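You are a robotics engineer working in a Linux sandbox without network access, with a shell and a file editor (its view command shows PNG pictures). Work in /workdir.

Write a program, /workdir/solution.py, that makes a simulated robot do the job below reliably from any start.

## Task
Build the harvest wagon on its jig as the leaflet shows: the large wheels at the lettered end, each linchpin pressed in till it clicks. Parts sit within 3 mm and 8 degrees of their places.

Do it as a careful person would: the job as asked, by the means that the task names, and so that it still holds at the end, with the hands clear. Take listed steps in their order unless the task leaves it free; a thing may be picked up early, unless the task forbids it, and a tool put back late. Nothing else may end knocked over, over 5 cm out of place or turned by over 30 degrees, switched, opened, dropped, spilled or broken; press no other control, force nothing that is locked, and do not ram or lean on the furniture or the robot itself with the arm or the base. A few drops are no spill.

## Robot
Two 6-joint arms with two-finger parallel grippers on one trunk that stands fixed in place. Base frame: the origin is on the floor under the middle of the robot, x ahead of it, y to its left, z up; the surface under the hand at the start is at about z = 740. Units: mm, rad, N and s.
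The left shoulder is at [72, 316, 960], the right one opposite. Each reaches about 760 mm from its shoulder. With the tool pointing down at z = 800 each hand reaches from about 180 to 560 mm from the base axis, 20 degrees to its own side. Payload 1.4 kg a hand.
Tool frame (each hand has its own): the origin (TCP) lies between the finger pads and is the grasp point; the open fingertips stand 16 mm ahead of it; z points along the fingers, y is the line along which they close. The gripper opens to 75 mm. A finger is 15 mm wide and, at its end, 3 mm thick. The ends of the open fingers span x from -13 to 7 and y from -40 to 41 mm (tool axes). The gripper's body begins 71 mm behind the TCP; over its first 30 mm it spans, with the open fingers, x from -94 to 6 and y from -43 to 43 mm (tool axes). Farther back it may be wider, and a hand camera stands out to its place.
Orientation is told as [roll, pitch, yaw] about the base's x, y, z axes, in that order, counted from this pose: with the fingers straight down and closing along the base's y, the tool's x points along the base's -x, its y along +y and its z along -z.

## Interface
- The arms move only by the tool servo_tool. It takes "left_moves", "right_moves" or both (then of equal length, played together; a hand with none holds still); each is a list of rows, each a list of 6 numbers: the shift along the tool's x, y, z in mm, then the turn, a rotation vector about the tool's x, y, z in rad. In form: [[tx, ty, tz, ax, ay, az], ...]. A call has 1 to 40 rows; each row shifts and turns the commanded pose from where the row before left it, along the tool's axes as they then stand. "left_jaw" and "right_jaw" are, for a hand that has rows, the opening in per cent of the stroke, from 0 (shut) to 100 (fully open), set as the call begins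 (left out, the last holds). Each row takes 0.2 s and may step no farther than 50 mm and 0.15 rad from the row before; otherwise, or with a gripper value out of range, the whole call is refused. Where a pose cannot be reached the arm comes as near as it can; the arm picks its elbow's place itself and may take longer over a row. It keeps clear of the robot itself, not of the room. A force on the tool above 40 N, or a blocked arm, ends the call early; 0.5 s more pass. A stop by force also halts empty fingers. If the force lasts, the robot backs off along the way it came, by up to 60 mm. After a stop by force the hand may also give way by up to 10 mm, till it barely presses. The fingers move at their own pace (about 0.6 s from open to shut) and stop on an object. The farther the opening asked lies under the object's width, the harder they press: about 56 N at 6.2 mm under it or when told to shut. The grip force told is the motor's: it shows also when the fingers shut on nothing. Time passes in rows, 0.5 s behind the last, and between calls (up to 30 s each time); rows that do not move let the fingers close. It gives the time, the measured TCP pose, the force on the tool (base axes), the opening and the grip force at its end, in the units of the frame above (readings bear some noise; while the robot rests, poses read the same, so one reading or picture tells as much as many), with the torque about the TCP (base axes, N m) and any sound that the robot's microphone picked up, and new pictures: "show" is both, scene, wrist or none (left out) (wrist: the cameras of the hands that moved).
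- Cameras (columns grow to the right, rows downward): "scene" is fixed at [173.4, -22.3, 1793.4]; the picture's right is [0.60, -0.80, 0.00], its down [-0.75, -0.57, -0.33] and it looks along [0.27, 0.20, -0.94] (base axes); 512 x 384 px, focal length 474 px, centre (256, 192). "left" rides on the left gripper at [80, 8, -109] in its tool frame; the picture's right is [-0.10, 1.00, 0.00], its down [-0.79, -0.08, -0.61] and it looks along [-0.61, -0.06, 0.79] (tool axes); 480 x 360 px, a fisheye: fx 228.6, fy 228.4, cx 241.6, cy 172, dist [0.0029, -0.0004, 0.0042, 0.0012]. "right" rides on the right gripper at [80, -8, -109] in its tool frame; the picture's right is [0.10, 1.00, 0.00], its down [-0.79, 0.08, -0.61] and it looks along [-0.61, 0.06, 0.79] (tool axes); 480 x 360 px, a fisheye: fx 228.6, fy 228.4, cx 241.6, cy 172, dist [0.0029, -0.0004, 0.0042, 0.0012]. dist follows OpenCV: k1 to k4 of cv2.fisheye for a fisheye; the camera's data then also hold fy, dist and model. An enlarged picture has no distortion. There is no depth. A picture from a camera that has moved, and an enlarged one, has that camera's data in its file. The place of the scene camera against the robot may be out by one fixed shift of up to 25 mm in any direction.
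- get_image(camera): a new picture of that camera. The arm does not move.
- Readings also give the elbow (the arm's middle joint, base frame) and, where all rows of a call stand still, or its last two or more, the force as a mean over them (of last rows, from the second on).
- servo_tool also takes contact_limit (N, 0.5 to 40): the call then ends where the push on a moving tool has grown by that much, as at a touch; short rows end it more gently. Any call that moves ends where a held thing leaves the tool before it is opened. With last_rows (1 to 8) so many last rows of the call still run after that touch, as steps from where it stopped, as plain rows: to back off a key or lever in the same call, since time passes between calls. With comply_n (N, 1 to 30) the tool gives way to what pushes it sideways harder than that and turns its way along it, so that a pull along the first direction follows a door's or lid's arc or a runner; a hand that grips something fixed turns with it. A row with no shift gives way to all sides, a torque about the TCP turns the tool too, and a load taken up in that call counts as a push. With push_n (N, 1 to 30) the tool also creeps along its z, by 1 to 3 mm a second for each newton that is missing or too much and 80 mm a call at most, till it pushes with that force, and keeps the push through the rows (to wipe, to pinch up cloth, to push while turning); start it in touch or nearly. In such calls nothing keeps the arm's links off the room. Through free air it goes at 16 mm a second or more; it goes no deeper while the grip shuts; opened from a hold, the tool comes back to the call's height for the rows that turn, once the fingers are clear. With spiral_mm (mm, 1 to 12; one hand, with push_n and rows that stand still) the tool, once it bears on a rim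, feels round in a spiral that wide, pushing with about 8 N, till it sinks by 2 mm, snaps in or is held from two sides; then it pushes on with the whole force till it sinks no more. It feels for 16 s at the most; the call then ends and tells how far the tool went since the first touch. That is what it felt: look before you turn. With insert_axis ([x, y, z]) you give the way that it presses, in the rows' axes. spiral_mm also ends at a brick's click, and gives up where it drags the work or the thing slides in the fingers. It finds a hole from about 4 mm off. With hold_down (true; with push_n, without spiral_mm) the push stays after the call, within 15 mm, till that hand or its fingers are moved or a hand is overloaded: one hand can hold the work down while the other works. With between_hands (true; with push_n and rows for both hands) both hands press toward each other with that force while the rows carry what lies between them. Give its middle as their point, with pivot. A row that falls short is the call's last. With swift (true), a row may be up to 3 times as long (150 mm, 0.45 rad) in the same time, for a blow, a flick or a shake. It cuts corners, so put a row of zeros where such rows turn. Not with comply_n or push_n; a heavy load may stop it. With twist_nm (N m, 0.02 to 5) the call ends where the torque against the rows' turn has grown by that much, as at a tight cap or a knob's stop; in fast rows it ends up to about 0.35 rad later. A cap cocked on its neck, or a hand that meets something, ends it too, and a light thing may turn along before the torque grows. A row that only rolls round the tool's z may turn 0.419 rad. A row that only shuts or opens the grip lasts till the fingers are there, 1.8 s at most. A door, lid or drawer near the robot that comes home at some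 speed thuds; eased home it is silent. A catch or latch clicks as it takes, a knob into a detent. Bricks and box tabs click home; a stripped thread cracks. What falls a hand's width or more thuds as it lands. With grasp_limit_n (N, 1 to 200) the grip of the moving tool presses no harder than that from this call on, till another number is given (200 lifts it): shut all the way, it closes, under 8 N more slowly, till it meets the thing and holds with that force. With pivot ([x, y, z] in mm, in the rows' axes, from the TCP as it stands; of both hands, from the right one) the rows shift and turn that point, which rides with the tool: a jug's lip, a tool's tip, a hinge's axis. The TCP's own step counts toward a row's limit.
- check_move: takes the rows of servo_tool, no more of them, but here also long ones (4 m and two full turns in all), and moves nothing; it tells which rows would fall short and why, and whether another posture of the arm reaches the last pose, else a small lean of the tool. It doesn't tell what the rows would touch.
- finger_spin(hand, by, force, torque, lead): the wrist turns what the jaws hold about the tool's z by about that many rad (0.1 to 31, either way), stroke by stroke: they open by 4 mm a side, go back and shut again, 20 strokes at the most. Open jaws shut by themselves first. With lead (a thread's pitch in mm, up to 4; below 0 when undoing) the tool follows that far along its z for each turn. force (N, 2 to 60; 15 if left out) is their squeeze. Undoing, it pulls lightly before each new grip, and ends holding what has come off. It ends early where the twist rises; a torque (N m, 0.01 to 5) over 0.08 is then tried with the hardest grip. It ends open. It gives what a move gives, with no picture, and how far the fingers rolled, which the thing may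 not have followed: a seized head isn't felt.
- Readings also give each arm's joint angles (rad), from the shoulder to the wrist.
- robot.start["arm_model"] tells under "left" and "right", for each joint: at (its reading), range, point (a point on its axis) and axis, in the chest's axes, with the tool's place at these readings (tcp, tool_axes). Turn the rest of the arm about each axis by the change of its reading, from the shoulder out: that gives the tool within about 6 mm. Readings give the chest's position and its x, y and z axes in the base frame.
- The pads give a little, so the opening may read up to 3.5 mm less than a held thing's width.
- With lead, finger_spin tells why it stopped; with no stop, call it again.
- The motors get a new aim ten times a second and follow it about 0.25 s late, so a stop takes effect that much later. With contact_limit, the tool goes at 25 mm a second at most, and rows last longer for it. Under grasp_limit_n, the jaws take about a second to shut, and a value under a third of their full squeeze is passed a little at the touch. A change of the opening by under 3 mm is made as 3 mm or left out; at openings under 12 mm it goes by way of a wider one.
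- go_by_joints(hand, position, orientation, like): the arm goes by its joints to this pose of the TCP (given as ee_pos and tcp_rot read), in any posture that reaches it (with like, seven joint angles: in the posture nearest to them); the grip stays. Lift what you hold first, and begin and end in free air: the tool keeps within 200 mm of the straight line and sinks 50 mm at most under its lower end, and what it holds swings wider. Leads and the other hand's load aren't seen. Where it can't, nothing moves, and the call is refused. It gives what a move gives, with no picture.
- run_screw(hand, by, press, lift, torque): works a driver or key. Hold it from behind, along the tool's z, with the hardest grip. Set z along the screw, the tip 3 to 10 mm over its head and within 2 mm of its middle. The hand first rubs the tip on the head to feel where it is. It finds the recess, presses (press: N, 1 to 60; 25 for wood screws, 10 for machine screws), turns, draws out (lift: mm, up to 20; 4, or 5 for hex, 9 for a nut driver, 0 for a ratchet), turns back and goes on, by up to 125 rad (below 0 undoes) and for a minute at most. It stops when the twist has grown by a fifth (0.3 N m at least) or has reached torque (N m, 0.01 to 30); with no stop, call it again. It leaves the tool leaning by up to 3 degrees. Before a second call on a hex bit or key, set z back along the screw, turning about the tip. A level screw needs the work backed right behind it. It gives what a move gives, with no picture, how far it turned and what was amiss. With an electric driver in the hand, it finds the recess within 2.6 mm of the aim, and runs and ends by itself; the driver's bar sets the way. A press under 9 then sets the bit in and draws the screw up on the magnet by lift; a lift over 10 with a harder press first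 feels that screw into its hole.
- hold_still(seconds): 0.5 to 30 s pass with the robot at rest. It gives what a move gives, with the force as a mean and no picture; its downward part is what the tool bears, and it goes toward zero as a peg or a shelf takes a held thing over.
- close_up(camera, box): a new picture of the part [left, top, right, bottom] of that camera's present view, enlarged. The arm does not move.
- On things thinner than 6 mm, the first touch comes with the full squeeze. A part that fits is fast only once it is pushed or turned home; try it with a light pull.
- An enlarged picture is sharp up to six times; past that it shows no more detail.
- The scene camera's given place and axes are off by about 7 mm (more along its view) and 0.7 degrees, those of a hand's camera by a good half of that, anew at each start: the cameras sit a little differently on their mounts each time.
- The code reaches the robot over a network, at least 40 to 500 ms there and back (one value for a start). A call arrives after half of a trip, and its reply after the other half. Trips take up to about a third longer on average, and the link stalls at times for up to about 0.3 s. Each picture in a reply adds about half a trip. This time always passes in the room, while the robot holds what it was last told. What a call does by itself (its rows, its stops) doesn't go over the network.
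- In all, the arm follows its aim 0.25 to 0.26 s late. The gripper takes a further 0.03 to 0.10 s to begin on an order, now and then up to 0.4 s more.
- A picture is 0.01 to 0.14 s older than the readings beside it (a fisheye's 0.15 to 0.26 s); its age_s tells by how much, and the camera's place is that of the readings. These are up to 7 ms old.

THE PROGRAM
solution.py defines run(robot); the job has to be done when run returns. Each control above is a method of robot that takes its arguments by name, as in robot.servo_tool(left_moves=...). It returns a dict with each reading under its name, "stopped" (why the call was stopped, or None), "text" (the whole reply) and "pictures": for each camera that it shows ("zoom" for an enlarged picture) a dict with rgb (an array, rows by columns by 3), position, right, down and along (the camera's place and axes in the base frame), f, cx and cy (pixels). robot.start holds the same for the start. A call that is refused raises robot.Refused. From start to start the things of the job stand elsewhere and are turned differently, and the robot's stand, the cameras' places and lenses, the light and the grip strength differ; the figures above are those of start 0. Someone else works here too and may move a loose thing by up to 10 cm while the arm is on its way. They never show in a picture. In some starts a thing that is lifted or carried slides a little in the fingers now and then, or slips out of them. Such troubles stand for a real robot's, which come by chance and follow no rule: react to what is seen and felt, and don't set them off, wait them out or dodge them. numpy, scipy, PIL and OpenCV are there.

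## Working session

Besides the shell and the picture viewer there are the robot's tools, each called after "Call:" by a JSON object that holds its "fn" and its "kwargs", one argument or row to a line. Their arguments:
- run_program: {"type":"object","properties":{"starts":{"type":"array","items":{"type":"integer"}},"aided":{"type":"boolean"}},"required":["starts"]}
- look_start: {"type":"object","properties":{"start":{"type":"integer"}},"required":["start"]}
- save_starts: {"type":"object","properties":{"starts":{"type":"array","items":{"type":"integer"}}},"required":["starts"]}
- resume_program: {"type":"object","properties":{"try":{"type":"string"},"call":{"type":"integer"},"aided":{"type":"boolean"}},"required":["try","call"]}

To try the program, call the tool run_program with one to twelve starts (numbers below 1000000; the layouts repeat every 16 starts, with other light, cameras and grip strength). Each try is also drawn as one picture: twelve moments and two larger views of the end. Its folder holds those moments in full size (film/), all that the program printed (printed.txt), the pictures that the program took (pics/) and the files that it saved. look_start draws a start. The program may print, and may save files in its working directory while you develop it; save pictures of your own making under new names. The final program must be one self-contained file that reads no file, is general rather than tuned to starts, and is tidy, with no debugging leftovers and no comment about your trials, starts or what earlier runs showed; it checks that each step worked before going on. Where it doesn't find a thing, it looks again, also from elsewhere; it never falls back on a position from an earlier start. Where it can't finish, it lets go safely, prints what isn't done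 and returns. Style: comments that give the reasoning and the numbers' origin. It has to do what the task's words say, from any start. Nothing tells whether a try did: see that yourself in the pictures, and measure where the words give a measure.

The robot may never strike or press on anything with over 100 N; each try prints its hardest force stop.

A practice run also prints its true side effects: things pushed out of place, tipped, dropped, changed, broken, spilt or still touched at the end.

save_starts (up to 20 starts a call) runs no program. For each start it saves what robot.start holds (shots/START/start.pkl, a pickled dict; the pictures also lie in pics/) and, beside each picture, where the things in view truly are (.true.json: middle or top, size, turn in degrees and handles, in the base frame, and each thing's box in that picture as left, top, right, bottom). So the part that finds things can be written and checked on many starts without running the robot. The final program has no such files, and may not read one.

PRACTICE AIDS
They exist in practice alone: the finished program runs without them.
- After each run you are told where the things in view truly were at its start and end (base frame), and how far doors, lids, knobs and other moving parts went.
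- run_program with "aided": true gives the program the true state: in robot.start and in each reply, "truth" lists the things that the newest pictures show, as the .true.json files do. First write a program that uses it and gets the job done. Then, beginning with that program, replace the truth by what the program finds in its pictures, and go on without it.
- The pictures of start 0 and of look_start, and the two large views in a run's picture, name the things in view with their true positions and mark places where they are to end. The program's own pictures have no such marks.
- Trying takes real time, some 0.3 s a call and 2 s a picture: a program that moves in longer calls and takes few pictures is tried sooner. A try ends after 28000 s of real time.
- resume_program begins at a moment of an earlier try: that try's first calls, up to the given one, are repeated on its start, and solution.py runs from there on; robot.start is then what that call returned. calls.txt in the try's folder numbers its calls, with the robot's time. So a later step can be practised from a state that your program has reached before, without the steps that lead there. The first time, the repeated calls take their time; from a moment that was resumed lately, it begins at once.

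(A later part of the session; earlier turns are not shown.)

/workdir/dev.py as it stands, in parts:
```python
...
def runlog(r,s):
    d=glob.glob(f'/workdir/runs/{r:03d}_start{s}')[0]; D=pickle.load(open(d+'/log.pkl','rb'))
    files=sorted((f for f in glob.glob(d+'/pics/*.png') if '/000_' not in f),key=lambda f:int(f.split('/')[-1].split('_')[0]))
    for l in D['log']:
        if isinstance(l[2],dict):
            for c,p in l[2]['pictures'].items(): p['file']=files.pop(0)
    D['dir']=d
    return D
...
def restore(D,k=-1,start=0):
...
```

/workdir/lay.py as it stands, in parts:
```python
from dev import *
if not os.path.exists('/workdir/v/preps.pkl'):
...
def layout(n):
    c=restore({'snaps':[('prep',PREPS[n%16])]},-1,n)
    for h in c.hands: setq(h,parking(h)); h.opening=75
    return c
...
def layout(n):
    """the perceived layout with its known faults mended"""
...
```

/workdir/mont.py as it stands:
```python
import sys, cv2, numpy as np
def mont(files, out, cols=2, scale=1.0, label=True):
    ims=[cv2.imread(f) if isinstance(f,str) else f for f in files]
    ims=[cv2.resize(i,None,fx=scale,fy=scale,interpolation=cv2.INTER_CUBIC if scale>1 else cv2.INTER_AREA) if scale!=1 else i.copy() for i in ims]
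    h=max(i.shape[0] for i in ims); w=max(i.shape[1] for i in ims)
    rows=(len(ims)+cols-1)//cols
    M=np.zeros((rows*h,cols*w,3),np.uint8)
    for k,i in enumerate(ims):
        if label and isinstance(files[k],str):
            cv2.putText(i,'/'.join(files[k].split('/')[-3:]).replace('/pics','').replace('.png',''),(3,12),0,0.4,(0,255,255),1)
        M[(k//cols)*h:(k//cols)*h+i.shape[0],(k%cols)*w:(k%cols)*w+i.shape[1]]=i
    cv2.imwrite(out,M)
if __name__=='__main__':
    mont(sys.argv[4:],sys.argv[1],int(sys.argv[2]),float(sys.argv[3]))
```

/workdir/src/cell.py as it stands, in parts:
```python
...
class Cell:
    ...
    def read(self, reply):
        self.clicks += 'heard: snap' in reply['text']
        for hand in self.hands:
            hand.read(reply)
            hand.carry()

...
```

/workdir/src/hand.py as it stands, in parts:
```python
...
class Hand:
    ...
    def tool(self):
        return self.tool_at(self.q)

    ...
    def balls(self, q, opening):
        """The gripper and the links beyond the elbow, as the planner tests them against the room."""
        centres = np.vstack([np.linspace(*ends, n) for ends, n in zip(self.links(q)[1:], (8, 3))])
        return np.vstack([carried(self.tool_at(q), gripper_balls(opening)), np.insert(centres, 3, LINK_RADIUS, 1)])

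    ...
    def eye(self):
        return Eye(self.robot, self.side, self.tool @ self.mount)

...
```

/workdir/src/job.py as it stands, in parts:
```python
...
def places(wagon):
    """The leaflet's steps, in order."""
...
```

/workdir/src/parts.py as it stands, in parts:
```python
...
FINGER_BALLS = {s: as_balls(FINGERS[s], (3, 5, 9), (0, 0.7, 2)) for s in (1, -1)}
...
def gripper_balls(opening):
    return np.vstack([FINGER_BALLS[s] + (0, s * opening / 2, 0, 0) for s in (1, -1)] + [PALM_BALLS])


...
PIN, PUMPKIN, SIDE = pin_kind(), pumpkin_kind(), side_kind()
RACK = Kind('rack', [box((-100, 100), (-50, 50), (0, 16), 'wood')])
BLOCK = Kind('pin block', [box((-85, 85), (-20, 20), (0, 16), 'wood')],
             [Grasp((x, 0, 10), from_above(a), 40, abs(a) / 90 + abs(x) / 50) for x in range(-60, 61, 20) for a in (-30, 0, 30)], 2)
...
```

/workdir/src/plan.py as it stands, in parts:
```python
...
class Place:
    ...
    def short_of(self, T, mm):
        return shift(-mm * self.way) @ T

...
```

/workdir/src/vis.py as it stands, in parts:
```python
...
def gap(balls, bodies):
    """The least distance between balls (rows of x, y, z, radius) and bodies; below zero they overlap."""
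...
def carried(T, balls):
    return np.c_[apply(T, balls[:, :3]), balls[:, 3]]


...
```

```bash
cd /workdir; cat dev.py | head -60; cat lay.py; cat > t32.py <<'E'
from dev import *
for K in (S.PIN,S.LARGE,S.PUMPKIN,S.SIDE):
    for g in K.grasps:
        it=[(K.shape,np.eye(4))]
        a=S.gap(S.carried(g.tool,S.gripper_balls(g.width+2)),it)
        if a<0.9 or K is S.PIN and g.width<5: print(K.name,g.point,g.width,'z',g.tool[:3,2].round(2),'x',g.tool[:3,0].round(2),round(a,2))
E
sed -i 's/^from dev import \*/from dev import *\nimport solution as S/' t32.py; python3 t32.py | head -50; python3 ov.py 33 58 4 0.6 116 118 130
```

```text
import pickle,glob,sys,time,json,os
from mont import mont
for f in os.environ.get('MODS','kin vis parts hand cell plan job').split():
    if os.path.exists(f'/workdir/src/{f}.py'): exec(compile(open(f'/workdir/src/{f}.py').read(),f'/workdir/src/{f}.py','exec'))
np.set_printoptions(precision=2,suppress=True,linewidth=170)
def rundir(n): return glob.glob(f'/workdir/runs/{n:03d}_*')[0]
def load(n):
    d=rundir(n); L=pickle.load(open(d+'/log.pkl','rb'))
    return L
def shot(n): return pickle.load(open(f'/workdir/shots/{n}/start.pkl','rb'))
def draw(pic,bodies,others=(),k=1,im=None):
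    if im is None: im=cv2.resize(pic.colour.astype(np.uint8)[:,:,::-1],None,fx=k,fy=k,interpolation=cv2.INTER_CUBIC).copy()
    l=Outline(pic,bodies[0],list(others),4.5/k)
    if len(l.points):
        l.match(l.pixels,2); r=np.abs(((l.found-l.pixels)*l.normal).sum(1))
        for (u,v),g in zip(l.pixels,(r<1.2)&(l.sure>.25)): cv2.circle(im,(int(((u+.5)*k-.5)*16),int(((v+.5)*k-.5)*16)),12,(255,80,0) if g else (255,0,255),-1,cv2.LINE_AA,4)
    return im
def runlog(r,s):
    d=glob.glob(f'/workdir/runs/{r:03d}_start{s}')[0]; D=pickle.load(open(d+'/log.pkl','rb'))
    files=sorted((f for f in glob.glob(d+'/pics/*.png') if '/000_' not in f),key=lambda f:int(f.split('/')[-1].split('_')[0]))
    for l in D['log']:
        if isinstance(l[2],dict):
            for c,p in l[2]['pictures'].items(): p['file']=files.pop(0)
    D['dir']=d
    return D
def getpic(D,call,camera=None):
    p=dict(list(D['log'][call-1][2]['pictures'].values())[0]); p['rgb']=cv2.imread(p['file'])[:,:,::-1]
    return Picture(p,camera)
class FakeRobot:
    Refused=RuntimeError
    def __init__(s,n): s.start=shot(n%16)
def restore(D,k=-1,start=0):
    S=D['snaps'][k][1] if isinstance(k,int) else [s for t,s in D['snaps'] if t==k][0]
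    c=Job(FakeRobot(start)); c.wagon,c.base=S['wagon'],S['base']; c.scene=Eye(c.robot,'scene',S['scene'])
    c.leaflet=[(Shape([Solid(p)]),np.eye(4)) for p in S['leaflet']]; K={k.name:k for k in NEEDED}
    for name,P,m in S['things']: t=Thing(K[name],P); t.mounted=m; c.things.append(t)
    for h,d in zip(c.hands,S['hands']):
        for a in ('errors','seat','trim','q','aim','lead','opening','grip'): setattr(h,a,d[a])
        if d['held'] is not None:
            h.held=c.things[d['held']]; G=h.held.kind.grasps
            h.grasp=G[d['grasp']] if 'grasp' in d else min(G,key=lambda g:min(np.abs(A@g.tool-inv(h.grip)).sum() for A in h.held.kind.alike))
            h.point=apply(inv(h.grip)@inv(h.grasp.tool),h.grasp.point); h.nominal=inv(h.grip)
    return c
def say(*a): print(*a)
DEV={}
from dev import *
if not os.path.exists('/workdir/v/preps.pkl'):
    pickle.dump({s%16:[d for t,d in runlog(23 if s in (17,18,19,23,29,30,31) else 24,s)['snaps'] if t=='prep'][0] for s in range(16,32)},open('/workdir/v/preps.pkl','wb'))
PREPS=pickle.load(open('/workdir/v/preps.pkl','rb'))
def layout(n):
    c=restore({'snaps':[('prep',PREPS[n%16])]},-1,n)
    for h in c.hands: setq(h,parking(h)); h.opening=75
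    return c
def setq(h,T): h.q=h.joints_for(T); h.carry()
def bname(c,b):
    for t in c.things:
        if t.kind.shape is b[0] and np.allclose(t.pose,b[1]): return t.kind.name
    if b[0] is WAGON: return 'wagon'
    if b[0] is TRUNK: return 'cabinet'
    if c.leaflet and b[0] is c.leaflet[0][0]: return 'leaflet'
    return 'room' if len(b[0])==4 and b[0].radius>900 else 'arm'
def why(c,space,poses,opening):
    way=poses[:1]
    for T in poses[1:]: way+=between(way[-1],T,14,.2)
    h=space.hand; nf=2*len(FINGER_BALLS[1])
    for n,T in enumerate(way):
        q=h.joints_for(T)
        if room(q)<=.02: return f'joint{np.argmin(np.minimum(q-LOWEST,HIGHEST-q))+1}@{min(n,1)}'
        B=h.balls(q,opening)
        for b in space.bodies+space.other:
            for nm,part in (('finger',B[:nf]),('palm',B[nf:-11]),('link',B[-11:])):
                if gap(part,[b])<=2:
                    k=[i for i,s in enumerate(b[0]) if gap(part,[(Shape([s]),b[1])])<=2]
                    return f'{nm}-{bname(c,b)}{k[:1]}@{min(n,1)}'
    return None
_layout=layout
def layout(n):
    """the perceived layout with its known faults mended"""
    c=_layout(n); n%=16; w=c.wagon[:3,3]
    if n in (2,4,6,11,13):
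        rack=max(c.all_of(RACK),key=lambda t:t.centre[1]); big=max(c.all_of(LARGE),key=lambda t:t.centre[1]); sm=max(c.all_of(SMALL),key=lambda t:t.centre[1])
        sm.pose=min((rack.pose@turn(Z,y)@rack_places(m)[SMALL] for y in (0,180) for m in (1,-1) if length((rack.pose@turn(Z,y)@rack_places(m)[LARGE])[:3,3]-big.centre)<15),key=lambda T:0)
    for k,bad,(x,y,yaw) in ((8,(388,263),(410-530,290-270,90)),(9,(596,-137),(366-480,261-70,-129))):
        if n==k: min(c.all_of(PIN),key=lambda t:length(apply(inv(c.base),t.centre)[:2]-bad)).pose=c.wagon@shift((x,y,5.5))@turn(Z,yaw)@turn(Y,90)@shift(-1*Z)
    if n<8:
        c.things=[t for t in c.things if t.kind not in (PIN,BLOCK)]+[Thing({'linchpin':PIN,'pin block':BLOCK}[k],c.wagon@P) for k,P in pickle.load(open('/workdir/v/pins.pkl','rb'))[n]]
    def take(th,h,g,tool,op): setq(h,th.pose@tool); h.hold(th,g,tool); print('  slide',end=' ')
    def creep(h): return lambda poses,step: setq(h,poses[-1])
    def let_go(h): h.held=None; setq(h,parking(h))
    c.take,c.let_go,c.look_at=take,let_go,lambda *a:None
    for h in c.hands: h.creep=creep(h)
    if n==11: c.leaflet=[(Shape([Solid([(w[0]+x+.35*z,w[1]+y,740+z) for x in (250,470) for y in (-240,260) for z in (0,300)])]),np.eye(4))]
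    return c
def lean_of(T): return round(np.degrees(np.arccos(np.clip(-T[2,2],-1,1))))
def rehearse(c,only=None):
    out=[]
    for k,pl in enumerate(places(c.wagon)):
        free=[t for t in c.all_of(pl.kind) if not t.mounted]; th=min(free,key=lambda t:length(t.centre-pl.pose[:3,3]))
        s=''.join(w[0] for w in pl.name.split())+':'; t0=time.time()
        try:
          for rep in range(2 if only is None or k in only else 0):
            P,(_,h,g,tool,op)=c.choose(pl); th=P.thing; T=th.pose@tool; setq(h,T); h.opening=g.width; h.hold(th,g,tool); s+=f'{h.side[0].upper()}{lean_of(T)}w{g.width:.0f}'+'n'*(op<g.opening)
            for left in range(PASSES,-1,-1):
                T=P.placing(h,inv(h.grip),h.grasp.release,1)[1]
                if T is not None: break
                m=next(filter(None,(P.meeting(h,h.grasp,h.grip,n) for n in range(1,left+1))),None)
                if not m: break
                G,g,tool=m; setq(h,G); o=c.other(h); setq(o,th.pose@tool); o.opening=g.width; o.hold(th,g,tool); h.held=None; s+=f'>({lean_of(G)},{lean_of(o.tool)})'; setq(h,parking(h)); h=o
            if T is not None:
                s+=f'={lean_of(T)}'+(f'{h.side[0]}h{lean_of(P.at_place[h][0])}' if pl.counter else h.side[0]); break
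            setq(h,P.resting(h)); h.held=None; s+=f' DOWN{(th.centre-c.wagon[:3,3]).round()} '; setq(h,parking(h))
        except Trouble as e: s+='FAIL '+str(e)[:30]
        for h in c.hands: h.held=None; setq(h,parking(h))
        th.pose=pl.pose; th.mounted=True; t=time.time()-t0
        if only is None or k in only: out.append(s+(f'[{t:.0f}s]' if t>15 else ''))
    return ' '.join(out)
linchpin [-0. -0. -9.] 3.2 z [-0.87  0.   -0.5 ] x [-0.5   0.    0.87] 0.25
linchpin [-0. -0. -9.] 3.2 z [-0.97  0.   -0.26] x [-0.26  0.    0.97] 1.03
linchpin [-0. -0. -9.] 3.2 z [-1.  0. -0.] x [-0.  0.  1.] 1.03
linchpin [-0. -0. -9.] 3.2 z [-0.97  0.    0.26] x [0.26 0.   0.97] 1.03
linchpin [-0. -0. -9.] 3.2 z [-0.87  0.    0.5 ] x [0.5  0.   0.87] 1.03
linchpin [-0. -0. -9.] 3.2 z [-0.71  0.    0.71] x [0.71 0.   0.71] 1.03
linchpin [-0. -0. -9.] 3.2 z [-0.5   0.    0.87] x [0.87 0.   0.5 ] 1.03
linchpin [-0. -0. -9.] 3.2 z [-0.26  0.    0.97] x [0.97 0.   0.26] 1.03
linchpin [-0. -0. -9.] 3.2 z [0. 0. 1.] x [ 1.  0. -0.] 1.03
linchpin [-0. -0. -9.] 3.2 z [0.26 0.   0.97] x [ 0.97  0.   -0.26] 1.03
linchpin [-0. -0. -9.] 3.2 z [0.5  0.   0.87] x [ 0.87  0.   -0.5 ] 1.03
linchpin [-0. -0. -9.] 3.2 z [0.71 0.   0.71] x [ 0.71  0.   -0.71] 1.03
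linchpin [-0. -0. -9.] 3.2 z [0.87 0.   0.5 ] x [ 0.5   0.   -0.87] 1.03
linchpin [-0. -0. -9.] 3.2 z [0.97 0.   0.26] x [ 0.26  0.   -0.97] 1.03
linchpin [-0. -0. -9.] 3.2 z [ 1.  0. -0.] x [-0.  0. -1.] -0.22
large wheel [0. 0. 0.] 55.8 z [-0.87  0.   -0.5 ] x [-0.5   0.    0.87] 0.9
large wheel [0. 0. 0.] 55.8 z [-0.97  0.   -0.26] x [-0.26  0.    0.97] 0.81
large wheel [0. 0. 0.] 55.8 z [-0.71  0.    0.71] x [0.71 0.   0.71] 0.87
large wheel [0. 0. 0.] 55.8 z [-0.5   0.    0.87] x [0.87 0.   0.5 ] 0.72
large wheel [22.9  0.   0. ] 8.8 z [-0.5   0.87 -0.  ] x [-0.87 -0.5   0.  ] 0.24
large wheel [22.9  0.   0. ] 8.8 z [-0.71  0.71 -0.  ] x [-0.71 -0.71  0.  ] 0.27
large wheel [22.9  0.   0. ] 8.8 z [-0.87  0.5  -0.  ] x [-0.5  -0.87  0.  ] 0.3
large wheel [22.9  0.   0. ] 8.8 z [-0.87 -0.5   0.  ] x [ 0.5  -0.87  0.  ] 0.3
large wheel [22.9  0.   0. ] 8.8 z [-0.71 -0.71  0.  ] x [ 0.71 -0.71  0.  ] 0.27
large wheel [22.9  0.   0. ] 8.8 z [-0.5  -0.87  0.  ] x [ 0.87 -0.5   0.  ] 0.24
pumpkin [ 0.  0. 20.] 52.5 z [0.87 0.   0.5 ] x [ 0.5   0.   -0.87] 0.8
pumpkin [ 0.   0.  21.5] 52.5 z [0.87 0.13 0.48] x [ 0.5  -0.22 -0.84] 0.26
pumpkin [ 0.   0.  21.5] 52.5 z [ 0.87 -0.13  0.48] x [ 0.5   0.22 -0.84] 0.26
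pumpkin [ 0.   0.  21.5] 52.5 z [0.95 0.08 0.3 ] x [ 0.31 -0.25 -0.92] 0.5
pumpkin [ 0.   0.  21.5] 52.5 z [ 0.95 -0.08  0.3 ] x [ 0.31  0.25 -0.92] 0.5
pumpkin [ 0.   0.  21.5] 52.5 z [0.99 0.03 0.1 ] x [ 0.1  -0.26 -0.96] 0.64
pumpkin [ 0.   0.  21.5] 52.5 z [ 0.99 -0.03  0.1 ] x [ 0.1   0.26 -0.96] 0.64
pumpkin [ 0.   0.  21.5] 52.5 z [ 0.99 -0.03 -0.1 ] x [-0.1  -0.26 -0.96] 0.59
pumpkin [ 0.   0.  21.5] 52.5 z [ 0.99  0.03 -0.1 ] x [-0.1   0.26 -0.96] 0.59
pumpkin [ 0.  0. 20.] 52.5 z [ 0.95  0.   -0.31] x [-0.31  0.   -0.95] 0.84
pumpkin [ 0.   0.  21.5] 52.5 z [ 0.95 -0.08 -0.3 ] x [-0.31 -0.25 -0.92] 0.52
pumpkin [ 0.   0.  21.5] 52.5 z [ 0.95  0.08 -0.3 ] x [-0.31  0.25 -0.92] 0.52
pumpkin [ 0.  0. 20.] 52.5 z [ 0.87  0.   -0.5 ] x [-0.5   0.   -0.87] 0.7
pumpkin [ 0.   0.  21.5] 52.5 z [ 0.87 -0.13 -0.48] x [-0.5  -0.22 -0.84] 0.53
pumpkin [ 0.   0.  21.5] 52.5 z [ 0.87  0.13 -0.48] x [-0.5   0.22 -0.84] 0.53
pumpkin [ 0.  0. 20.] 52.5 z [ 0.74  0.   -0.67] x [-0.67  0.   -0.74] 0.54
pumpkin [ 0.   0.  21.5] 52.5 z [ 0.74 -0.17 -0.65] x [-0.67 -0.19 -0.72] 0.57
pumpkin [ 0.   0.  21.5] 52.5 z [ 0.74  0.17 -0.65] x [-0.67  0.19 -0.72] 0.57
pumpkin [ 0.  0. 20.] 52.5 z [ 0.59  0.   -0.81] x [-0.81  0.   -0.59] 0.5
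pumpkin [ 0.   0.  21.5] 52.5 z [ 0.59 -0.21 -0.78] x [-0.81 -0.15 -0.57] 0.58
pumpkin [ 0.   0.  21.5] 52.5 z [ 0.59  0.21 -0.78] x [-0.81  0.15 -0.57] 0.58
pumpkin [ 0.  0. 20.] 52.5 z [ 0.41  0.   -0.91] x [-0.91  0.   -0.41] 0.65
pumpkin [ 0.   0.  21.5] 52.5 z [ 0.41 -0.24 -0.88] x [-0.91 -0.11 -0.39] 0.59
pumpkin [ 0.   0.  21.5] 52.5 z [ 0.41  0.24 -0.88] x [-0.91  0.11 -0.39] 0.59
pumpkin [ 0.  0. 20.] 52.5 z [ 0.21  0.   -0.98] x [-0.98  0.   -0.21] 0.8
3Exception ignored on flushing sys.stdout:
BrokenPipeError: [Errno 32] Broken pipe
```

View /workdir/v/a.png

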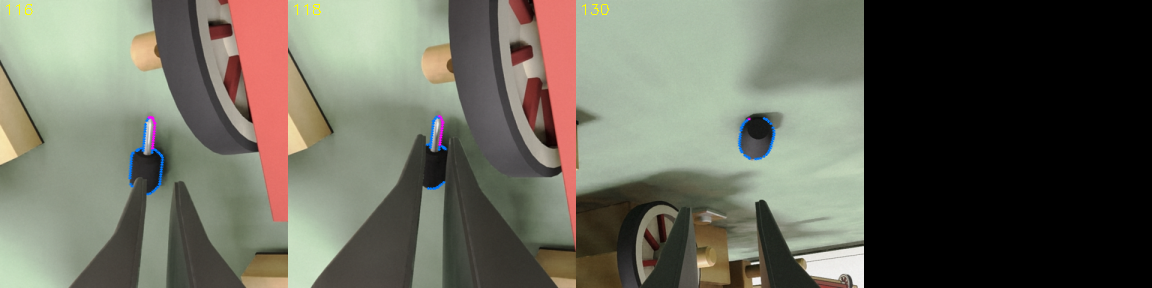

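```bash
cd /workdir; sed -n '179,250p' runs/033_start61/dev.txt | sed 's/  */ /g; s/\[ /[/g; s/ \]/]/g' | cut -c1-150; echo ...; sed -n '480,519p' runs/033_start61/dev.txt | sed 's/  */ /g; s/\[ /[/g; s/ \]/]/g' | cut -c1-150 | grep -v "WAGON\|check_grip"
```

```text
[209 496s] ===== front left wheel
[209 496s] pick small wheel [550.44 193.1 768.14] left lean 1.0 [0. 0. 0.] 43.8
[213 513s] fit SMALL look_at pics [213] agree 0.96 n 257/283 move [-1.98 1.11 0.52] [-0.05 0.08 -0.43] sd [0.07 0.24 0.48]
[214 518s] settle [-2.05 -1.06 -3.43] lead [-1.3 3.8 -11.3 7.3 -0.1 -0.2]
[215 522s] settle [0.15 0.34 0.35] lead [-1.3 4. -10.9 6.7 -0.8 -1.]
[216 522s] fit SMALL look_at pics [216] agree 0.94 n 232/265 move [-0.16 0.3 -0.45] [0.11 -0.04 0.02] sd [0.07 0.23 0.39]
[217 526s] settle [1.3 0.02 1.56] lead [-0.7 4.4 -9.5 6.4 0.4 -1.2]
[218 529s] settle [-1.63 -0.81 -1.91] lead [-1.8 4. -11.4 7.4 -0.5 -0.6]
[218 529s] at [0.8 1.63 1.92 -0. -0. 0.]
[219 530s] opening 42.5 43.8
[221 532s] fit SMALL check_grip pics [221] agree 0.99 n 237/255 move [0.13 -0.11 1.11] [-0.23 0. 0.13] sd [0.08 0.31 0.46]
[221 532s] grip [0.1 -0.11 8.88] [-0.01 0.24 -0.13]
[221 532s] insert front left wheel left lean 7.0 q [0.29 1.01 1.14 1.11 1.54 1.81]
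[225 538s] fit WAGON look_in pics [224, 225] agree 0.89 n 367/502 move [-0.32 1.71 -1.17] [0.1 -0.32 -0.32] sd [0.08 0.11 0.36]
[225 538s] fit SMALL check_grip pics [225] agree 0.99 n 239/257 move [0. -0.07 0.1] [0.09 0.03 0.03] sd [0.1 0.32 0.48]
[225 538s] grip [0.17 -0.1 8.78] [-0.04 0.15 -0.16]
[226 544s] settle [0.64 -1.27 8.46] lead [-1. 7.1 -5.7 -1.7 3.8 0.3]
[227 549s] settle [0.82 -1.16 8.25] lead [-0.4 13.2 -5.6 -5.1 7.3 0.9]
[229 549s] fit WAGON look_in pics [228, 229] agree 0.91 n 399/471 move [0.97 -0.1 -0.4] [0.06 -0.21 -0.08] sd [0.07 0.1 0.25]
[229 549s] fit SMALL check_grip pics [229] agree 0.97 n 210/232 move [0.03 -0.04 0.17] [0.22 -0.01 -0.01] sd [0.11 0.35 0.54]
[229 549s] grip [0.21 -0.11 8.62] [-0.03 -0.07 -0.19]
[229 549s] miss [-0.07 0. 8.9] short 45.12 tilt [-0.5 -0.14 0.15]
[231 561s] miss [0.17 -0. 8.26] short 41.34 tilt [1.89 0.27 0.16]
[233 561s] fit WAGON look_in pics [232, 233] agree 0.85 n 379/524 move [-0.23 -2.18 0.22] [-0.29 0. -0.12] sd [0.08 0.14 0.29]
[233 561s] fit SMALL check_grip pics [233] agree 0.97 n 215/235 move [-0.01 0.11 -0.18] [-0.03 0.02 0.1] sd [0.1 0.36 0.51]
[233 561s] grip [0.1 -0.13 8.8] [-0.06 -0.03 -0.28]
[233 561s] miss [0.39 -0. 7.88] short 43.6 tilt [2.15 0.3 0.39]
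[233 561s] NOT IN
[233 561s] miss [0.39 -0. 7.88] short 43.6 tilt [2.15 0.3 0.39]
[235 567s] settle [1.23 0.46 8.35] lead [0.9 16.8 -0.4 -13.4 9.3 2.]
[236 572s] settle [1.29 0.08 8.24] lead [1.6 22.1 1.8 -18.5 10.3 3.6]
[238 572s] fit WAGON look_in pics [237, 238] agree 0.90 n 389/482 move [0.31 1.76 -0.35] [0.22 0.02 0.09] sd [0.07 0.11 0.25]
[238 572s] fit SMALL check_grip pics [238] agree 0.96 n 211/238 move [-0. -0.04 0.11] [0.1 0.01 0.] sd [0.11 0.35 0.54]
[238 572s] grip [0.14 -0.11 8.7] [-0.07 -0.12 -0.29]
[238 572s] miss [0.95 -0.01 8.72] short 44.52 tilt [-0.38 -0.35 -0.23]
[240 583s] miss [0.96 -0.01 7.97] short 41.07 tilt [1.6 -0.21 0.3]
[242 583s] fit WAGON look_in pics [241, 242] agree 0.83 n 364/521 move [-0.62 -1.59 -0.41] [-0.17 0.06 -0.09] sd [0.08 0.19 0.36]
[242 583s] fit SMALL check_grip pics [242] agree 0.95 n 206/234 move [0.01 -0.07 0.06] [0.13 0.01 -0.07] sd [0.11 0.37 0.53]
[242 583s] grip [0.21 -0.12 8.63] [-0.07 -0.26 -0.24]
[242 583s] miss [1.56 -0.01 8.42] short 42.58 tilt [1.91 -0.26 0.32]
[242 583s] NOT IN
[242 583s] miss [1.56 -0.01 8.42] short 42.58 tilt [1.91 -0.26 0.32]
[244 590s] settle [1.98 -1.16 8.76] lead [2.2 26.4 6.2 -24.9 13.4 4.4]
[245 594s] settle [1.69 -1.44 8.46] lead [2.3 31.2 9.5 -30.3 15.9 4.7]
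[247 594s] fit WAGON look_in pics [246, 247] agree 0.91 n 393/488 move [0.05 1.44 -0.43] [0.39 0.03 0.06] sd [0.07 0.14 0.31]
[247 594s] fit SMALL check_grip pics [247] agree 0.92 n 200/236 move [-0.01 -0.03 0.07] [0.09 0.01 -0.01] sd [0.11 0.36 0.56]
[247 594s] grip [0.24 -0.1 8.56] [-0.08 -0.36 -0.24]
[247 594s] miss [1.65 -0.01 9.02] short 43.37 tilt [-0.77 -0.36 -0.04]
[249 606s] miss [2.12 -0.01 8.22] short 40.25 tilt [1.43 -0.5 0.2]
[251 606s] fit WAGON look_in pics [250, 251] agree 0.84 n 369/531 move [-0.11 -0.95 -0.65] [-0.23 0.02 -0.06] sd [0.07 0.1 0.27]
[251 606s] fit SMALL check_grip pics [251] agree 0.94 n 201/232 move [0.01 0.08 -0.12] [0.02 0.01 0.04] sd [0.1 0.37 0.53]
[251 606s] grip [0.15 -0.13 8.68] [-0.09 -0.38 -0.29]
[251 606s] miss [2.24 -0.01 8.74] short 41.25 tilt [1.68 -0.51 0.3]
[251 606s] NOT IN
[251 606s] miss [2.24 -0.01 8.74] short 41.25 tilt [1.68 -0.51 0.3]
[253 613s] settle [2.6 -2.41 9.32] lead [2.5 37.5 10.8 -32.7 20.4 5.]
[254 618s] settle [2.69 -2.65 9.11] lead [1.8 40. 14. -36.8 22.9 4.8]
[256 618s] fit WAGON look_in pics [255, 256] agree 0.90 n 386/498 move [0.33 1.55 0.13] [0.38 -0.15 0.07] sd [0.07 0.14 0.31]
[256 618s] fit SMALL check_grip pics [256] agree 0.96 n 211/237 move [-0.02 -0.07 0.14] [0.16 0. -0.04] sd [0.1 0.34 0.54]
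[256 618s] grip [0.22 -0.09 8.55] [-0.1 -0.54 -0.27]
[256 618s] miss [2.35 -0.01 9.19] short 42.02 tilt [-0.75 -0.5 -0.15]
[258 629s] miss [2.69 -0.02 8.63] short 38.88 tilt [1.34 -0.64 0.31]
[260 629s] fit WAGON look_in pics [259, 260] agree 0.83 n 372/546 move [-0.26 -1.27 -0.24] [-0.3 0.15 -0.07] sd [0.07 0.1 0.26]
[260 629s] fit SMALL check_grip pics [260] agree 0.96 n 214/239 move [0. 0.06 -0.1] [0.04 0. 0.04] sd [0.1 0.36 0.52]
[260 629s] grip [0.17 -0.11 8.65] [-0.1 -0.57 -0.31]
[260 629s] miss [2.93 -0.02 8.76] short 40.17 tilt [1.68 -0.78 0.43]
[260 629s] NOT IN
[260 629s] miss [2.93 -0.02 8.76] short 40.17 tilt [1.68 -0.78 0.43]
[262 636s] settle [3.03 -3.91 9.24] lead [1.1 40. 16.4 -39.1 27.6 5.5]
[263 640s] settle [3.43 -3.21 9.04] lead [0.9 40. 18.5 -40. 32.3 5.9]
[265 640s] fit WAGON look_in pics [264, 265] agree 0.88 n 383/506 move [0.41 1.81 -0.03] [0.35 -0. 0.13] sd [0.07 0.12 0.3]
[265 640s] fit SMALL check_grip pics [265] agree 0.96 n 203/228 move [-0.03 0.02 -0.02] [0.02 0.02 -0.08] sd [0.1 0.35 0.57]
...
[419 1031s] miss [-4.16 0.03 -3.98] short 45.55 tilt [0.15 0.54 -0.43]
[420 1041s] miss [-1.55 0.01 -4.32] short 37.55 tilt [1.44 0.39 0.13]
[422 1041s] grip [-0.05 -0.09 7.91] [-0.3 -3.56 -0.46]
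[422 1041s] miss [-1.62 0.01 -4.99] short 40.19 tilt [1.74 0.72 0.48]
[422 1041s] NOT IN
[422 1041s] miss [-1.62 0.01 -4.99] short 40.19 tilt [1.74 0.72 0.48]
[424 1047s] settle [-1.72 1.82 -4.38] lead [-2.1 3.8 6.3 0. 8. 3.]
[425 1052s] settle [-2.45 1.48 -3.86] lead [-2.4 1.1 6.2 -1.1 4.8 3.]
[427 1052s] grip [-0.11 -0.1 8.] [-0.29 -3.68 -0.48]
[427 1052s] miss [-2.19 0.01 -3.83] short 45.71 tilt [0.54 0.22 -0.35]
[428 1061s] miss [-0.92 0.01 -3.41] short 38.0 tilt [1.2 0.21 0.39]
[430 1061s] grip [-0.04 -0.07 7.89] [-0.36 -3.9 -0.39]
[430 1061s] miss [-0.67 0. -3.59] short 40.18 tilt [1.61 0.52 0.41]
[430 1061s] NOT IN
[430 1061s] miss [-0.67 0. -3.59] short 40.18 tilt [1.61 0.52 0.41]
[432 1068s] settle [-0.53 0.49 -1.41] lead [-3.2 -0.6 7.9 -3.1 2. 1.3]
[433 1072s] settle [-2.11 1.61 -1.97] lead [-2.7 0.1 3.7 -1.2 0.7 1.3]
[435 1072s] grip [-0.04 -0.09 7.86] [-0.39 -3.95 -0.46]
[435 1072s] miss [-2.14 0.01 -1.87] short 45.71 tilt [0.16 0.06 -0.03]
[436 1082s] miss [0.05 -0. 1.5] short 33.01 tilt [0.49 0.12 0.02]
[438 1082s] grip [-0.03 -0.08 7.87] [-0.42 -3.93 -0.41]
[438 1082s] miss [0.41 -0. 0.74] short 34.05 tilt [0.37 0.33 0.2]
[439 1088s] stroke 3 [7.6 -1.4 -0.4] None
[441 1088s] grip [0.05 -0.11 7.87] [-0.44 -3.44 -0.45]
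[441 1088s] miss [0.03 -0. 0.78] short 0.1 tilt [-0.25 -0.16 -0.49]
[444 1093s] fit SMALL look_at pics [444] agree 0.81 n 98/121 move [-0.57 1.45 0.26] [-0.19 0.01 0.74] sd [0.29 1.09 1.48]
[444 1093s] miss [-1.11 0.01 0.82] short 1.82 tilt [-0.55 0.08 0.24]
[444 1093s] ===== front right wheel
```

```bash
cd /workdir; python3 ov.py 33 61 3 1 224p 228p 232p 434p 437p 443p; cat > t33.py <<'E'
from lay import *
for n in range(16):
    c=layout(n); out=[]
    for pl in places(c.wagon)[:6]:
        if pl.kind is PIN: continue
        bodies=[t.body for t in c.things if t.kind in (RACK,BLOCK,PIN,SIDE,PUMPKIN)]
        g=[gap(carried(pl.short_of(pl.pose,pl.depth+mm),pl.kind.balls),bodies) for mm in (0,3,7)]
        out.append(np.round(g,0).tolist())
    print(n,out)
E
python3 t33.py
```

```text
5
0 [[15.0, 12.0, 9.0], [11.0, 11.0, 8.0], [30.0, 30.0, 30.0], [10.0, 7.0, 5.0]]
1 [[7.0, 5.0, 3.0], [12.0, 10.0, 7.0], [30.0, 30.0, 30.0], [30.0, 30.0, 30.0]]
2 [[30.0, 30.0, 30.0], [11.0, 11.0, 9.0], [30.0, 30.0, 30.0], [16.0, 15.0, 15.0]]
3 [[30.0, 30.0, 30.0], [6.0, 3.0, -0.0], [30.0, 30.0, 30.0], [8.0, 5.0, 1.0]]
4 [[30.0, 30.0, 30.0], [12.0, 11.0, 11.0], [30.0, 30.0, 30.0], [20.0, 17.0, 13.0]]
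5 [[15.0, 12.0, 8.0], [22.0, 19.0, 16.0], [30.0, 30.0, 30.0], [7.0, 5.0, 5.0]]
6 [[11.0, 9.0, 5.0], [30.0, 29.0, 25.0], [18.0, 15.0, 11.0], [27.0, 24.0, 20.0]]
7 [[30.0, 30.0, 30.0], [11.0, 9.0, 5.0], [24.0, 22.0, 21.0], [30.0, 30.0, 23.0]]
8 [[30.0, 30.0, 30.0], [30.0, 30.0, 30.0], [30.0, 30.0, 30.0], [17.0, 14.0, 10.0]]
9 [[30.0, 30.0, 30.0], [11.0, 9.0, 5.0], [27.0, 24.0, 20.0], [21.0, 18.0, 14.0]]
10 [[11.0, 10.0, 9.0], [26.0, 23.0, 19.0], [30.0, 30.0, 30.0], [30.0, 30.0, 30.0]]
11 [[30.0, 29.0, 25.0], [30.0, 30.0, 30.0], [30.0, 30.0, 30.0], [30.0, 30.0, 30.0]]
12 [[30.0, 30.0, 30.0], [30.0, 30.0, 30.0], [30.0, 30.0, 30.0], [30.0, 30.0, 30.0]]
13 [[2.0, 2.0, 2.0], [24.0, 22.0, 18.0], [1.0, -2.0, -6.0], [29.0, 28.0, 27.0]]
14 [[30.0, 30.0, 30.0], [30.0, 30.0, 30.0], [30.0, 30.0, 30.0], [30.0, 28.0, 25.0]]
15 [[27.0, 26.0, 26.0], [21.0, 18.0, 14.0], [30.0, 30.0, 30.0], [9.0, 6.0, 5.0]]
```

View /workdir/v/a.png

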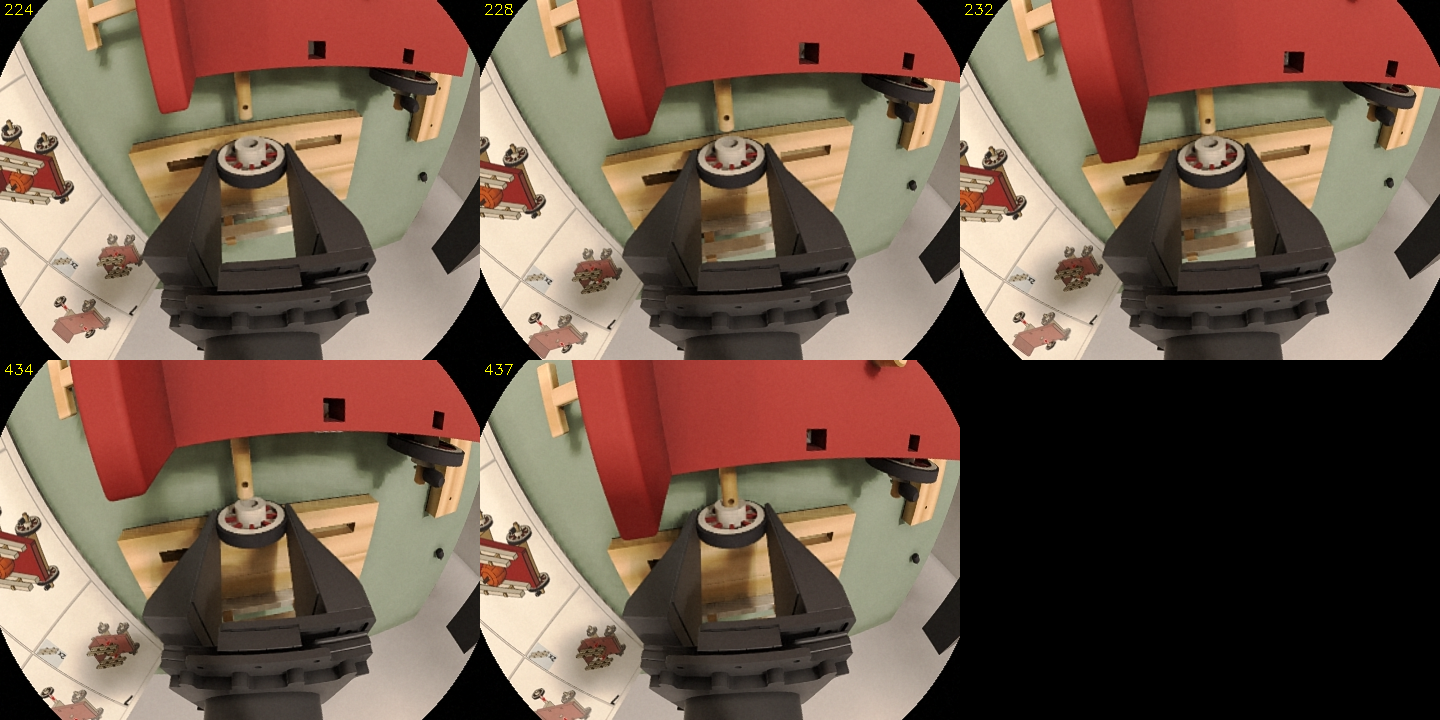

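```bash
cd /workdir; grep -n "TEXT\|TROUBLE\|steady\|insert.*pin" runs/033_start48/dev.txt | cut -c1-330 | head -24; echo; sed -n '640,690p' runs/033_start61/dev.txt | sed 's/  */ /g; s/\[ /[/g; s/ \]/]/g' | cut -c1-150 | grep -v "settle\|fit "; sed -n '567,582p' runs/033_start61/dev.txt | sed 's/  */ /g; s/\[ /[/g; s/ \]/]/g' | cut -c1-150 | grep -v "settle"; cat devtail.py e_job.py
```

```text
95:[122 226s] insert rear left linchpin left lean 1.0 q [0.13 0.62 1.72 0.74 1.59 0.24]
96:[123 229s] steady right [ -9.3 -30.   68. ] lean 34.0
125:[149 286s] TEXT ['heard: snap'] None
155:[185 374s] insert rear right linchpin right lean 14.0 q [0.67 1.13 0.86 1.13 1.36 1.82]
156:[186 378s] steady left [46.5 30.  68. ] lean 15.0
181:[211 436s] TEXT ['heard: snap'] None
296:[323 707s] insert front left linchpin left lean 0.0 q [0.04 1.03 1.01 1.05 1.59 1.19]
297:[324 714s] steady right [-62. -30.  68.] lean 21.0
302:[333 739s] TEXT ['left hand out of reach, approached as far as the arm can: row 1 (row 1: the arm would meet the other arm; short by 3.0 mm and 0.017 rad)'] None
303:[333 739s] TROUBLE front left linchpin a pose was out of reach
306:[343 759s] insert front left linchpin left lean 0.0 q [0.03 0.94 1.18 0.97 1.59 1.58]
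307:[344 767s] steady right [-62. -30.  68.] lean 21.0
340:[372 825s] TEXT ['heard: snap', 'stopped in row 14 (right hand): the arm was blocked (hand on something outside); the commanded pose is now the measured one'] stopped in row 14 (right hand): the arm was blocked (hand on something outside); the commanded pose is now the measured one
341:[372 825s] TROUBLE front left linchpin stopped in row 14 (right hand): the arm was blocked (hand on something outside); the commanded pose is now the measured one
342:[380 842s] TEXT ['stopped in row 7 (left hand): the force on the tool passed its limit at 40 N (the readings are from after the stop); the commanded pose is now the measured one'] stopped in row 7 (left hand): the force on the tool passed its limit at 40 N (the readings are from after the stop); the commanded pose is now the
343:[380 842s] TROUBLE front left linchpin stopped in row 7 (left hand): the force on the tool passed its limit at 40 N (the readings are from after the stop); the commanded pose is now the measured one
346:[384 848s] insert front left linchpin left lean 1.0 q [0.03 1.02 1.02 1.05 1.58 1.19]
347:[385 856s] steady right [-62. -30.  68.] lean 30.0
349:[389 866s] TROUBLE front left linchpin the wagon is not seen well enough
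351:[399 902s] TEXT ['stopped in row 18 (left hand): the held thing left the tool; the commanded pose is now the measured one'] stopped in row 18 (left hand): the held thing left the tool; the commanded pose is now the measured one
352:[399 902s] TROUBLE front left linchpin stopped in row 18 (left hand): the held thing left the tool; the commanded pose is now the measured one
397:[518 1058s] insert front left linchpin left lean 30.0 q [ 0.02  0.89  1.28  0.84  1.07 -1.42]
398:[520 1070s] steady right [-62. -30.  68.] lean 21.0
400:[524 1080s] TROUBLE front left linchpin the wagon is not seen well enough

[611 1516s] ===== front right linchpin
[611 1516s] pick linchpin [248.09 282.96 745.54] left lean 17.0 [0. 0. 7.5] 11
[619 1549s] at [-0.73 0.22 -1.99 -0. -0. -0.]
[620 1551s] opening 9.4 11
[622 1553s] grip [3.46 -0.11 14.41] [0.02 -0.01 -0.07]
[622 1553s] hand over [365.23 4.77 887.38] leans [np.float64(42.0), np.float64(25.0)] [-0. -0. -9.] 3.2
[638 1600s] at [-0.46 0.78 0.19 0. -0. -0.]
[639 1601s] opening 1.6 3.2
[643 1611s] grip [1.67 -0.01 13.87] [-0.02 -0.5 0.02]
[643 1611s] hand over [374.49 -6.74 885.87] leans [np.float64(54.0), np.float64(20.0)] [0. 0. 11.] 11
[646 1620s] grip [1.52 -0.02 14.18] [-0.01 -0.7 0.07]
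[658 1651s] at [0.62 -0.14 -0.52 0. -0. -0.]
[659 1653s] opening 9.4 11
[663 1660s] grip [1.39 0.03 13.22] [-0.32 -0.83 0.09]
[663 1660s] lay down [243.4 214.83 748.14]
[667 1683s] TROUBLE front right linchpin the linchpin has to be taken anew
[682 1699s] TROUBLE front right linchpin no linchpin can be found and reached
[684 1707s] TROUBLE front right linchpin no linchpin can be found and reached
[686 1716s] TROUBLE front right linchpin no linchpin can be found and reached
[688 1725s] TROUBLE front right linchpin no linchpin can be found and reached
[490 1224s] ===== front left linchpin
[490 1224s] pick linchpin [235.48 79.23 745.43] right lean 21.0 [-0. -0. -9.] 3.2
[495 1248s] fit PIN look_at pics [495] agree 0.82 n 50/67 move [-1.9 1.79 1.81] [0.36 0.15 0.87] sd [1.05 1.24 1.55]
[497 1254s] fit PIN look_at pics [497] agree 0.78 n 29/40 move [0.43 -0.18 -0.09] [0.02 -0. 0.27] sd [1.54 1.82 1.91]
[499 1260s] at [0.62 0.36 -1. 0. -0. 0.]
[500 1262s] opening 2.0 3.2
[502 1263s] fit PIN check_grip pics [502] agree 0.00 n 0/0 move [0. 0. 0.] [0. 0. 0.] sd [0.98 1.86 1.93]
[502 1263s] lay down [442. -11.41 745.83]
[506 1290s] TROUBLE front left linchpin the linchpin has to be taken anew
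[519 1306s] pick linchpin [652.27 -241.07 745.36] right lean 30.0 [-0. -0. -9.] 3.2
[523 1324s] fit PIN look_at pics [523] agree 0.00 n 0/68 move [-0.05 -1.82 -0.25] [-0.01 0.02 -0.27] sd [3.65 1.7 2.5]
[523 1324s] TROUBLE front left linchpin the linchpin is not where it was
[548 1349s] pick linchpin [447.7 -9.43 745.42] right lean 30.0 [-0. -0. -9.] 3.2


# ================================================================= development only
import pickle, time, traceback, os, sys
np.set_printoptions(precision=2, suppress=True, linewidth=170)
DEV = dict(n=0, log=[], fits=0, t0=time.time(), clock=0, quiet=False)
DEVF = open('dev.txt', 'w') if __name__ != 'dev' else sys.stdout
def say(*a):
    print(f"[{DEV['n']} {DEV['clock']:.0f}s]", *a, file=DEVF, flush=True)
class Rec:
    def __init__(s, robot):
        s.r = robot; s.start = robot.start; s.Refused = robot.Refused
    def __getattr__(s, n):
        f = getattr(s.r, n)
        def g(**k):
            DEV['n'] += 1
            try:
                o = f(**k)
            except s.Refused as e:
                DEV['log'].append((n, k, str(e))); raise
            small = dict(o); small['pictures'] = {c: {a: b for a, b in p.items() if a != 'rgb'} for c, p in o.get('pictures', {}).items()}
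            DEV['log'].append((n, k, small)); DEV['clock'] = o.get('clock', DEV['clock'])
            odd = [l for l in o.get('text', '').split('\n') if not l.startswith(('clock', 'left_', 'right_', 'chest', 'left joints', 'right joints', 'stops so far'))]
            if n == 'servo_tool' and (odd or o.get('stopped')): say('TEXT', odd, o.get('stopped'))
            for c, p in o.get('pictures', {}).items(): p['call'] = DEV['n']
            return o
        return g
_pinit = Picture.__init__
def _pi(self, data, camera=None):
    _pinit(self, data, camera); self.call = data.get('call', 0); DEV.setdefault('pics', {})[self.call] = self
Picture.__init__ = _pi
_finit = Fit.__init__
def _name(shape):
    for k, v in globals().items():
        if v is shape or (isinstance(v, Kind) and v.shape is shape): return k
    return 'TIPS'
def _fi(self, pictures, bodies, others, centre, *a, **k):
    _finit(self, pictures, bodies, others, centre, *a, **k)
    tw = twist_of(self.motion, centre); who = sys._getframe(1).f_code.co_name
    sd = np.sqrt(np.diag(self.covariance))
    if who not in ('best_of', 'find_wagon', 'review') or DEV.get('all'):
        say(f'  fit {_name(bodies[0][0])} {who} pics {[p.call for p in pictures]} agree {self.agreement:.2f} n {self.count}/{self.expected} move', tw[:3], np.degrees(tw[3:]), 'sd', sd[:3])
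    for line in getattr(self, 'lines', []):
        if hasattr(line, 'home'):
            DEV.setdefault('marks', []).append((line.picture.call, _name(bodies[0][0]), who, self.agreement,
                line.picture.project(apply(self.motion, line.home)).astype(np.float32), line.found.astype(np.float32), line.normal.astype(np.float16), line.sure.astype(np.float16)))
Fit.__init__ = _fi
def dump(job):
    return dict(wagon=job.wagon, base=job.base, scene=job.scene and job.scene.lens.camera, leaflet=[b[0][0].corners for b in job.leaflet],
        things=[(t.kind.name, t.pose, t.mounted) for t in job.things], call=DEV['n'],
        hands=[dict(errors=h.errors, seat=h.seat, trim=h.trim, q=h.q, aim=h.aim, lead=h.lead, opening=h.opening, grip=h.grip,
                    held=job.things.index(h.held) if h.held else None, grasp=h.held.kind.grasps.index(h.grasp) if h.held else None) for h in job.hands])
def snap(job, tag):
    DEV.setdefault('snaps', []).append((tag, dump(job)))
_run = run
def dev_run(robot, main):
    job = Job(Rec(robot))
    try:
        main(job)
    except Exception:
        say(traceback.format_exc()); print('CRASH', traceback.format_exc().split('\n')[-2])
    snap(job, 'end')
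    say('real', round(time.time() - DEV['t0']), 'cpu', round(time.process_time()), 'pictures', sum(len(l[2]['pictures']) for l in DEV['log'] if isinstance(l[2], dict)))
    DEV["cams"] = {k: p.camera for k, p in DEV.get("pics", {}).items()}
    pickle.dump({k: DEV.get(k) for k in ('log', 'marks', 'snaps', 'cams', 'cands')}, open('log.pkl', 'wb'))
STEPS=None
def main(job):
    global Job
    if STEPS is not None:
        und=job.undone; job.undone=lambda: [p for p in und() if job.steps.index(p) in STEPS]
    Job=lambda robot: job
    _run(job.robot)
def run(robot): dev_run(robot,main)
```

```bash
cd /workdir; cat > t34.py <<'E'
from dev import *
D=runlog(33,48); c=restore(D,'prep',48); L,R=c.hands
def parts(h,q,true):
    if not true: e,b=h.errors,c.base; h.errors=np.zeros(15); c.base=np.eye(4)
    r=h.balls(q,h.opening),h.bodies(q)
    if not true: h.errors,c.base=e,b
    return r
for n in (324,326,328,330,331,332,333,346,350,356,360,366,370):
    o=D['log'][n-1][2]
    if 'left_ee_pos' not in o: continue
    for h in c.hands: h.read(o)
    out=[]
    for true in (1,0):
        B=parts(L,L.q,true)[0]; O=parts(R,R.q,true)[1]; nf=2*len(FINGER_BALLS[1])
        out.append([[round(gap(p,[b])) for b in O[2:]] for p in (B[:nf],B[nf:-11],B[-11:])])
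    print(n,D['log'][n-1][0],out)
D=runlog(33,61)
for k,P,call,ag,sc,cnt,ex in D['cands']:
    if call>660 and sc>.3: print(k,P[:3,3].round(),call,round(ag,2),round(sc,2),cnt,ex)
print([ (t,[(n,P[:3,3].round()) for n,P,m in s['things'] if n in('linchpin','pin block') and not m]) for t,s in D['snaps'][-2:]])
E
python3 t34.py; grep -n "def gap" -A22 src/vis.py
```

```text
324 servo_tool [[[30, 30], [30, 30], [30, 30]], [[30, 30], [30, 30], [30, 30]]]
326 servo_tool [[[30, 30], [21, 30], [30, 30]], [[30, 30], [8, 30], [30, 30]]]
330 servo_tool [[[30, 30], [29, 21], [30, 30]], [[30, 30], [15, 12], [30, 30]]]
331 servo_tool [[[30, 30], [30, 15], [30, 30]], [[30, 30], [17, 7], [30, 30]]]
332 servo_tool [[[30, 30], [30, 15], [30, 30]], [[30, 30], [18, 6], [30, 30]]]
333 servo_tool [[[30, 30], [30, 14], [30, 30]], [[30, 30], [16, 6], [30, 30]]]
346 servo_tool [[[30, 30], [22, 30], [30, 30]], [[30, 30], [13, 30], [30, 30]]]
350 servo_tool [[[30, 30], [28, 23], [30, 30]], [[30, 30], [18, 7], [30, 30]]]
360 servo_tool [[[30, 30], [18, 30], [30, 30]], [[30, 30], [8, 30], [30, 30]]]
366 servo_tool [[[30, 30], [20, 30], [30, 30]], [[30, 30], [9, 30], [30, 30]]]
linchpin [541. 127. 746.] 679 1.0 0.89 5 5
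linchpin [541. 125. 746.] 679 1.0 0.9 16 16
linchpin [540. 129. 746.] 679 0.84 0.59 12 15
linchpin [494. 150. 780.] 679 0.57 0.46 34 61
[('trouble', [('pin block', array([299., 122., 740.])), ('linchpin', array([541., 125., 746.]))]), ('end', [('pin block', array([299., 122., 740.])), ('linchpin', array([541., 125., 746.]))])]
64:def gap(balls, bodies):
65-    """The least distance between balls (rows of x, y, z, radius) and bodies; below zero they overlap."""
66-    least = FAR
67-    for shape, T in bodies:
68-        offset = balls[:, :3] - apply(T, shape.centre)
69-        near = balls[np.einsum('ij,ij->i', offset, offset) < (shape.radius + max(least, 0) + balls[:, 3]) ** 2]
70-        if not len(near):
71-            continue
72-        points = apply(inv(T), near[:, :3])
73-        for solid in shape:
74-            offset = points - solid.centre
75-            i = np.einsum('ij,ij->i', offset, offset) < (solid.radius + max(least, 0) + near[:, 3]) ** 2
76-            if i.any():
77-                outside = (points[i] @ solid.planes[:, :3].T + solid.planes[:, 3]).max(1)
78-                least = min(least, (outside - near[i, 3]).min())
79-    return least
80-
81-
82-def carried(T, balls):
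83-    return np.c_[apply(T, balls[:, :3]), balls[:, 3]]
84-
85-
86-def cast(bodies, eye, rays, floor=TABLE):
```

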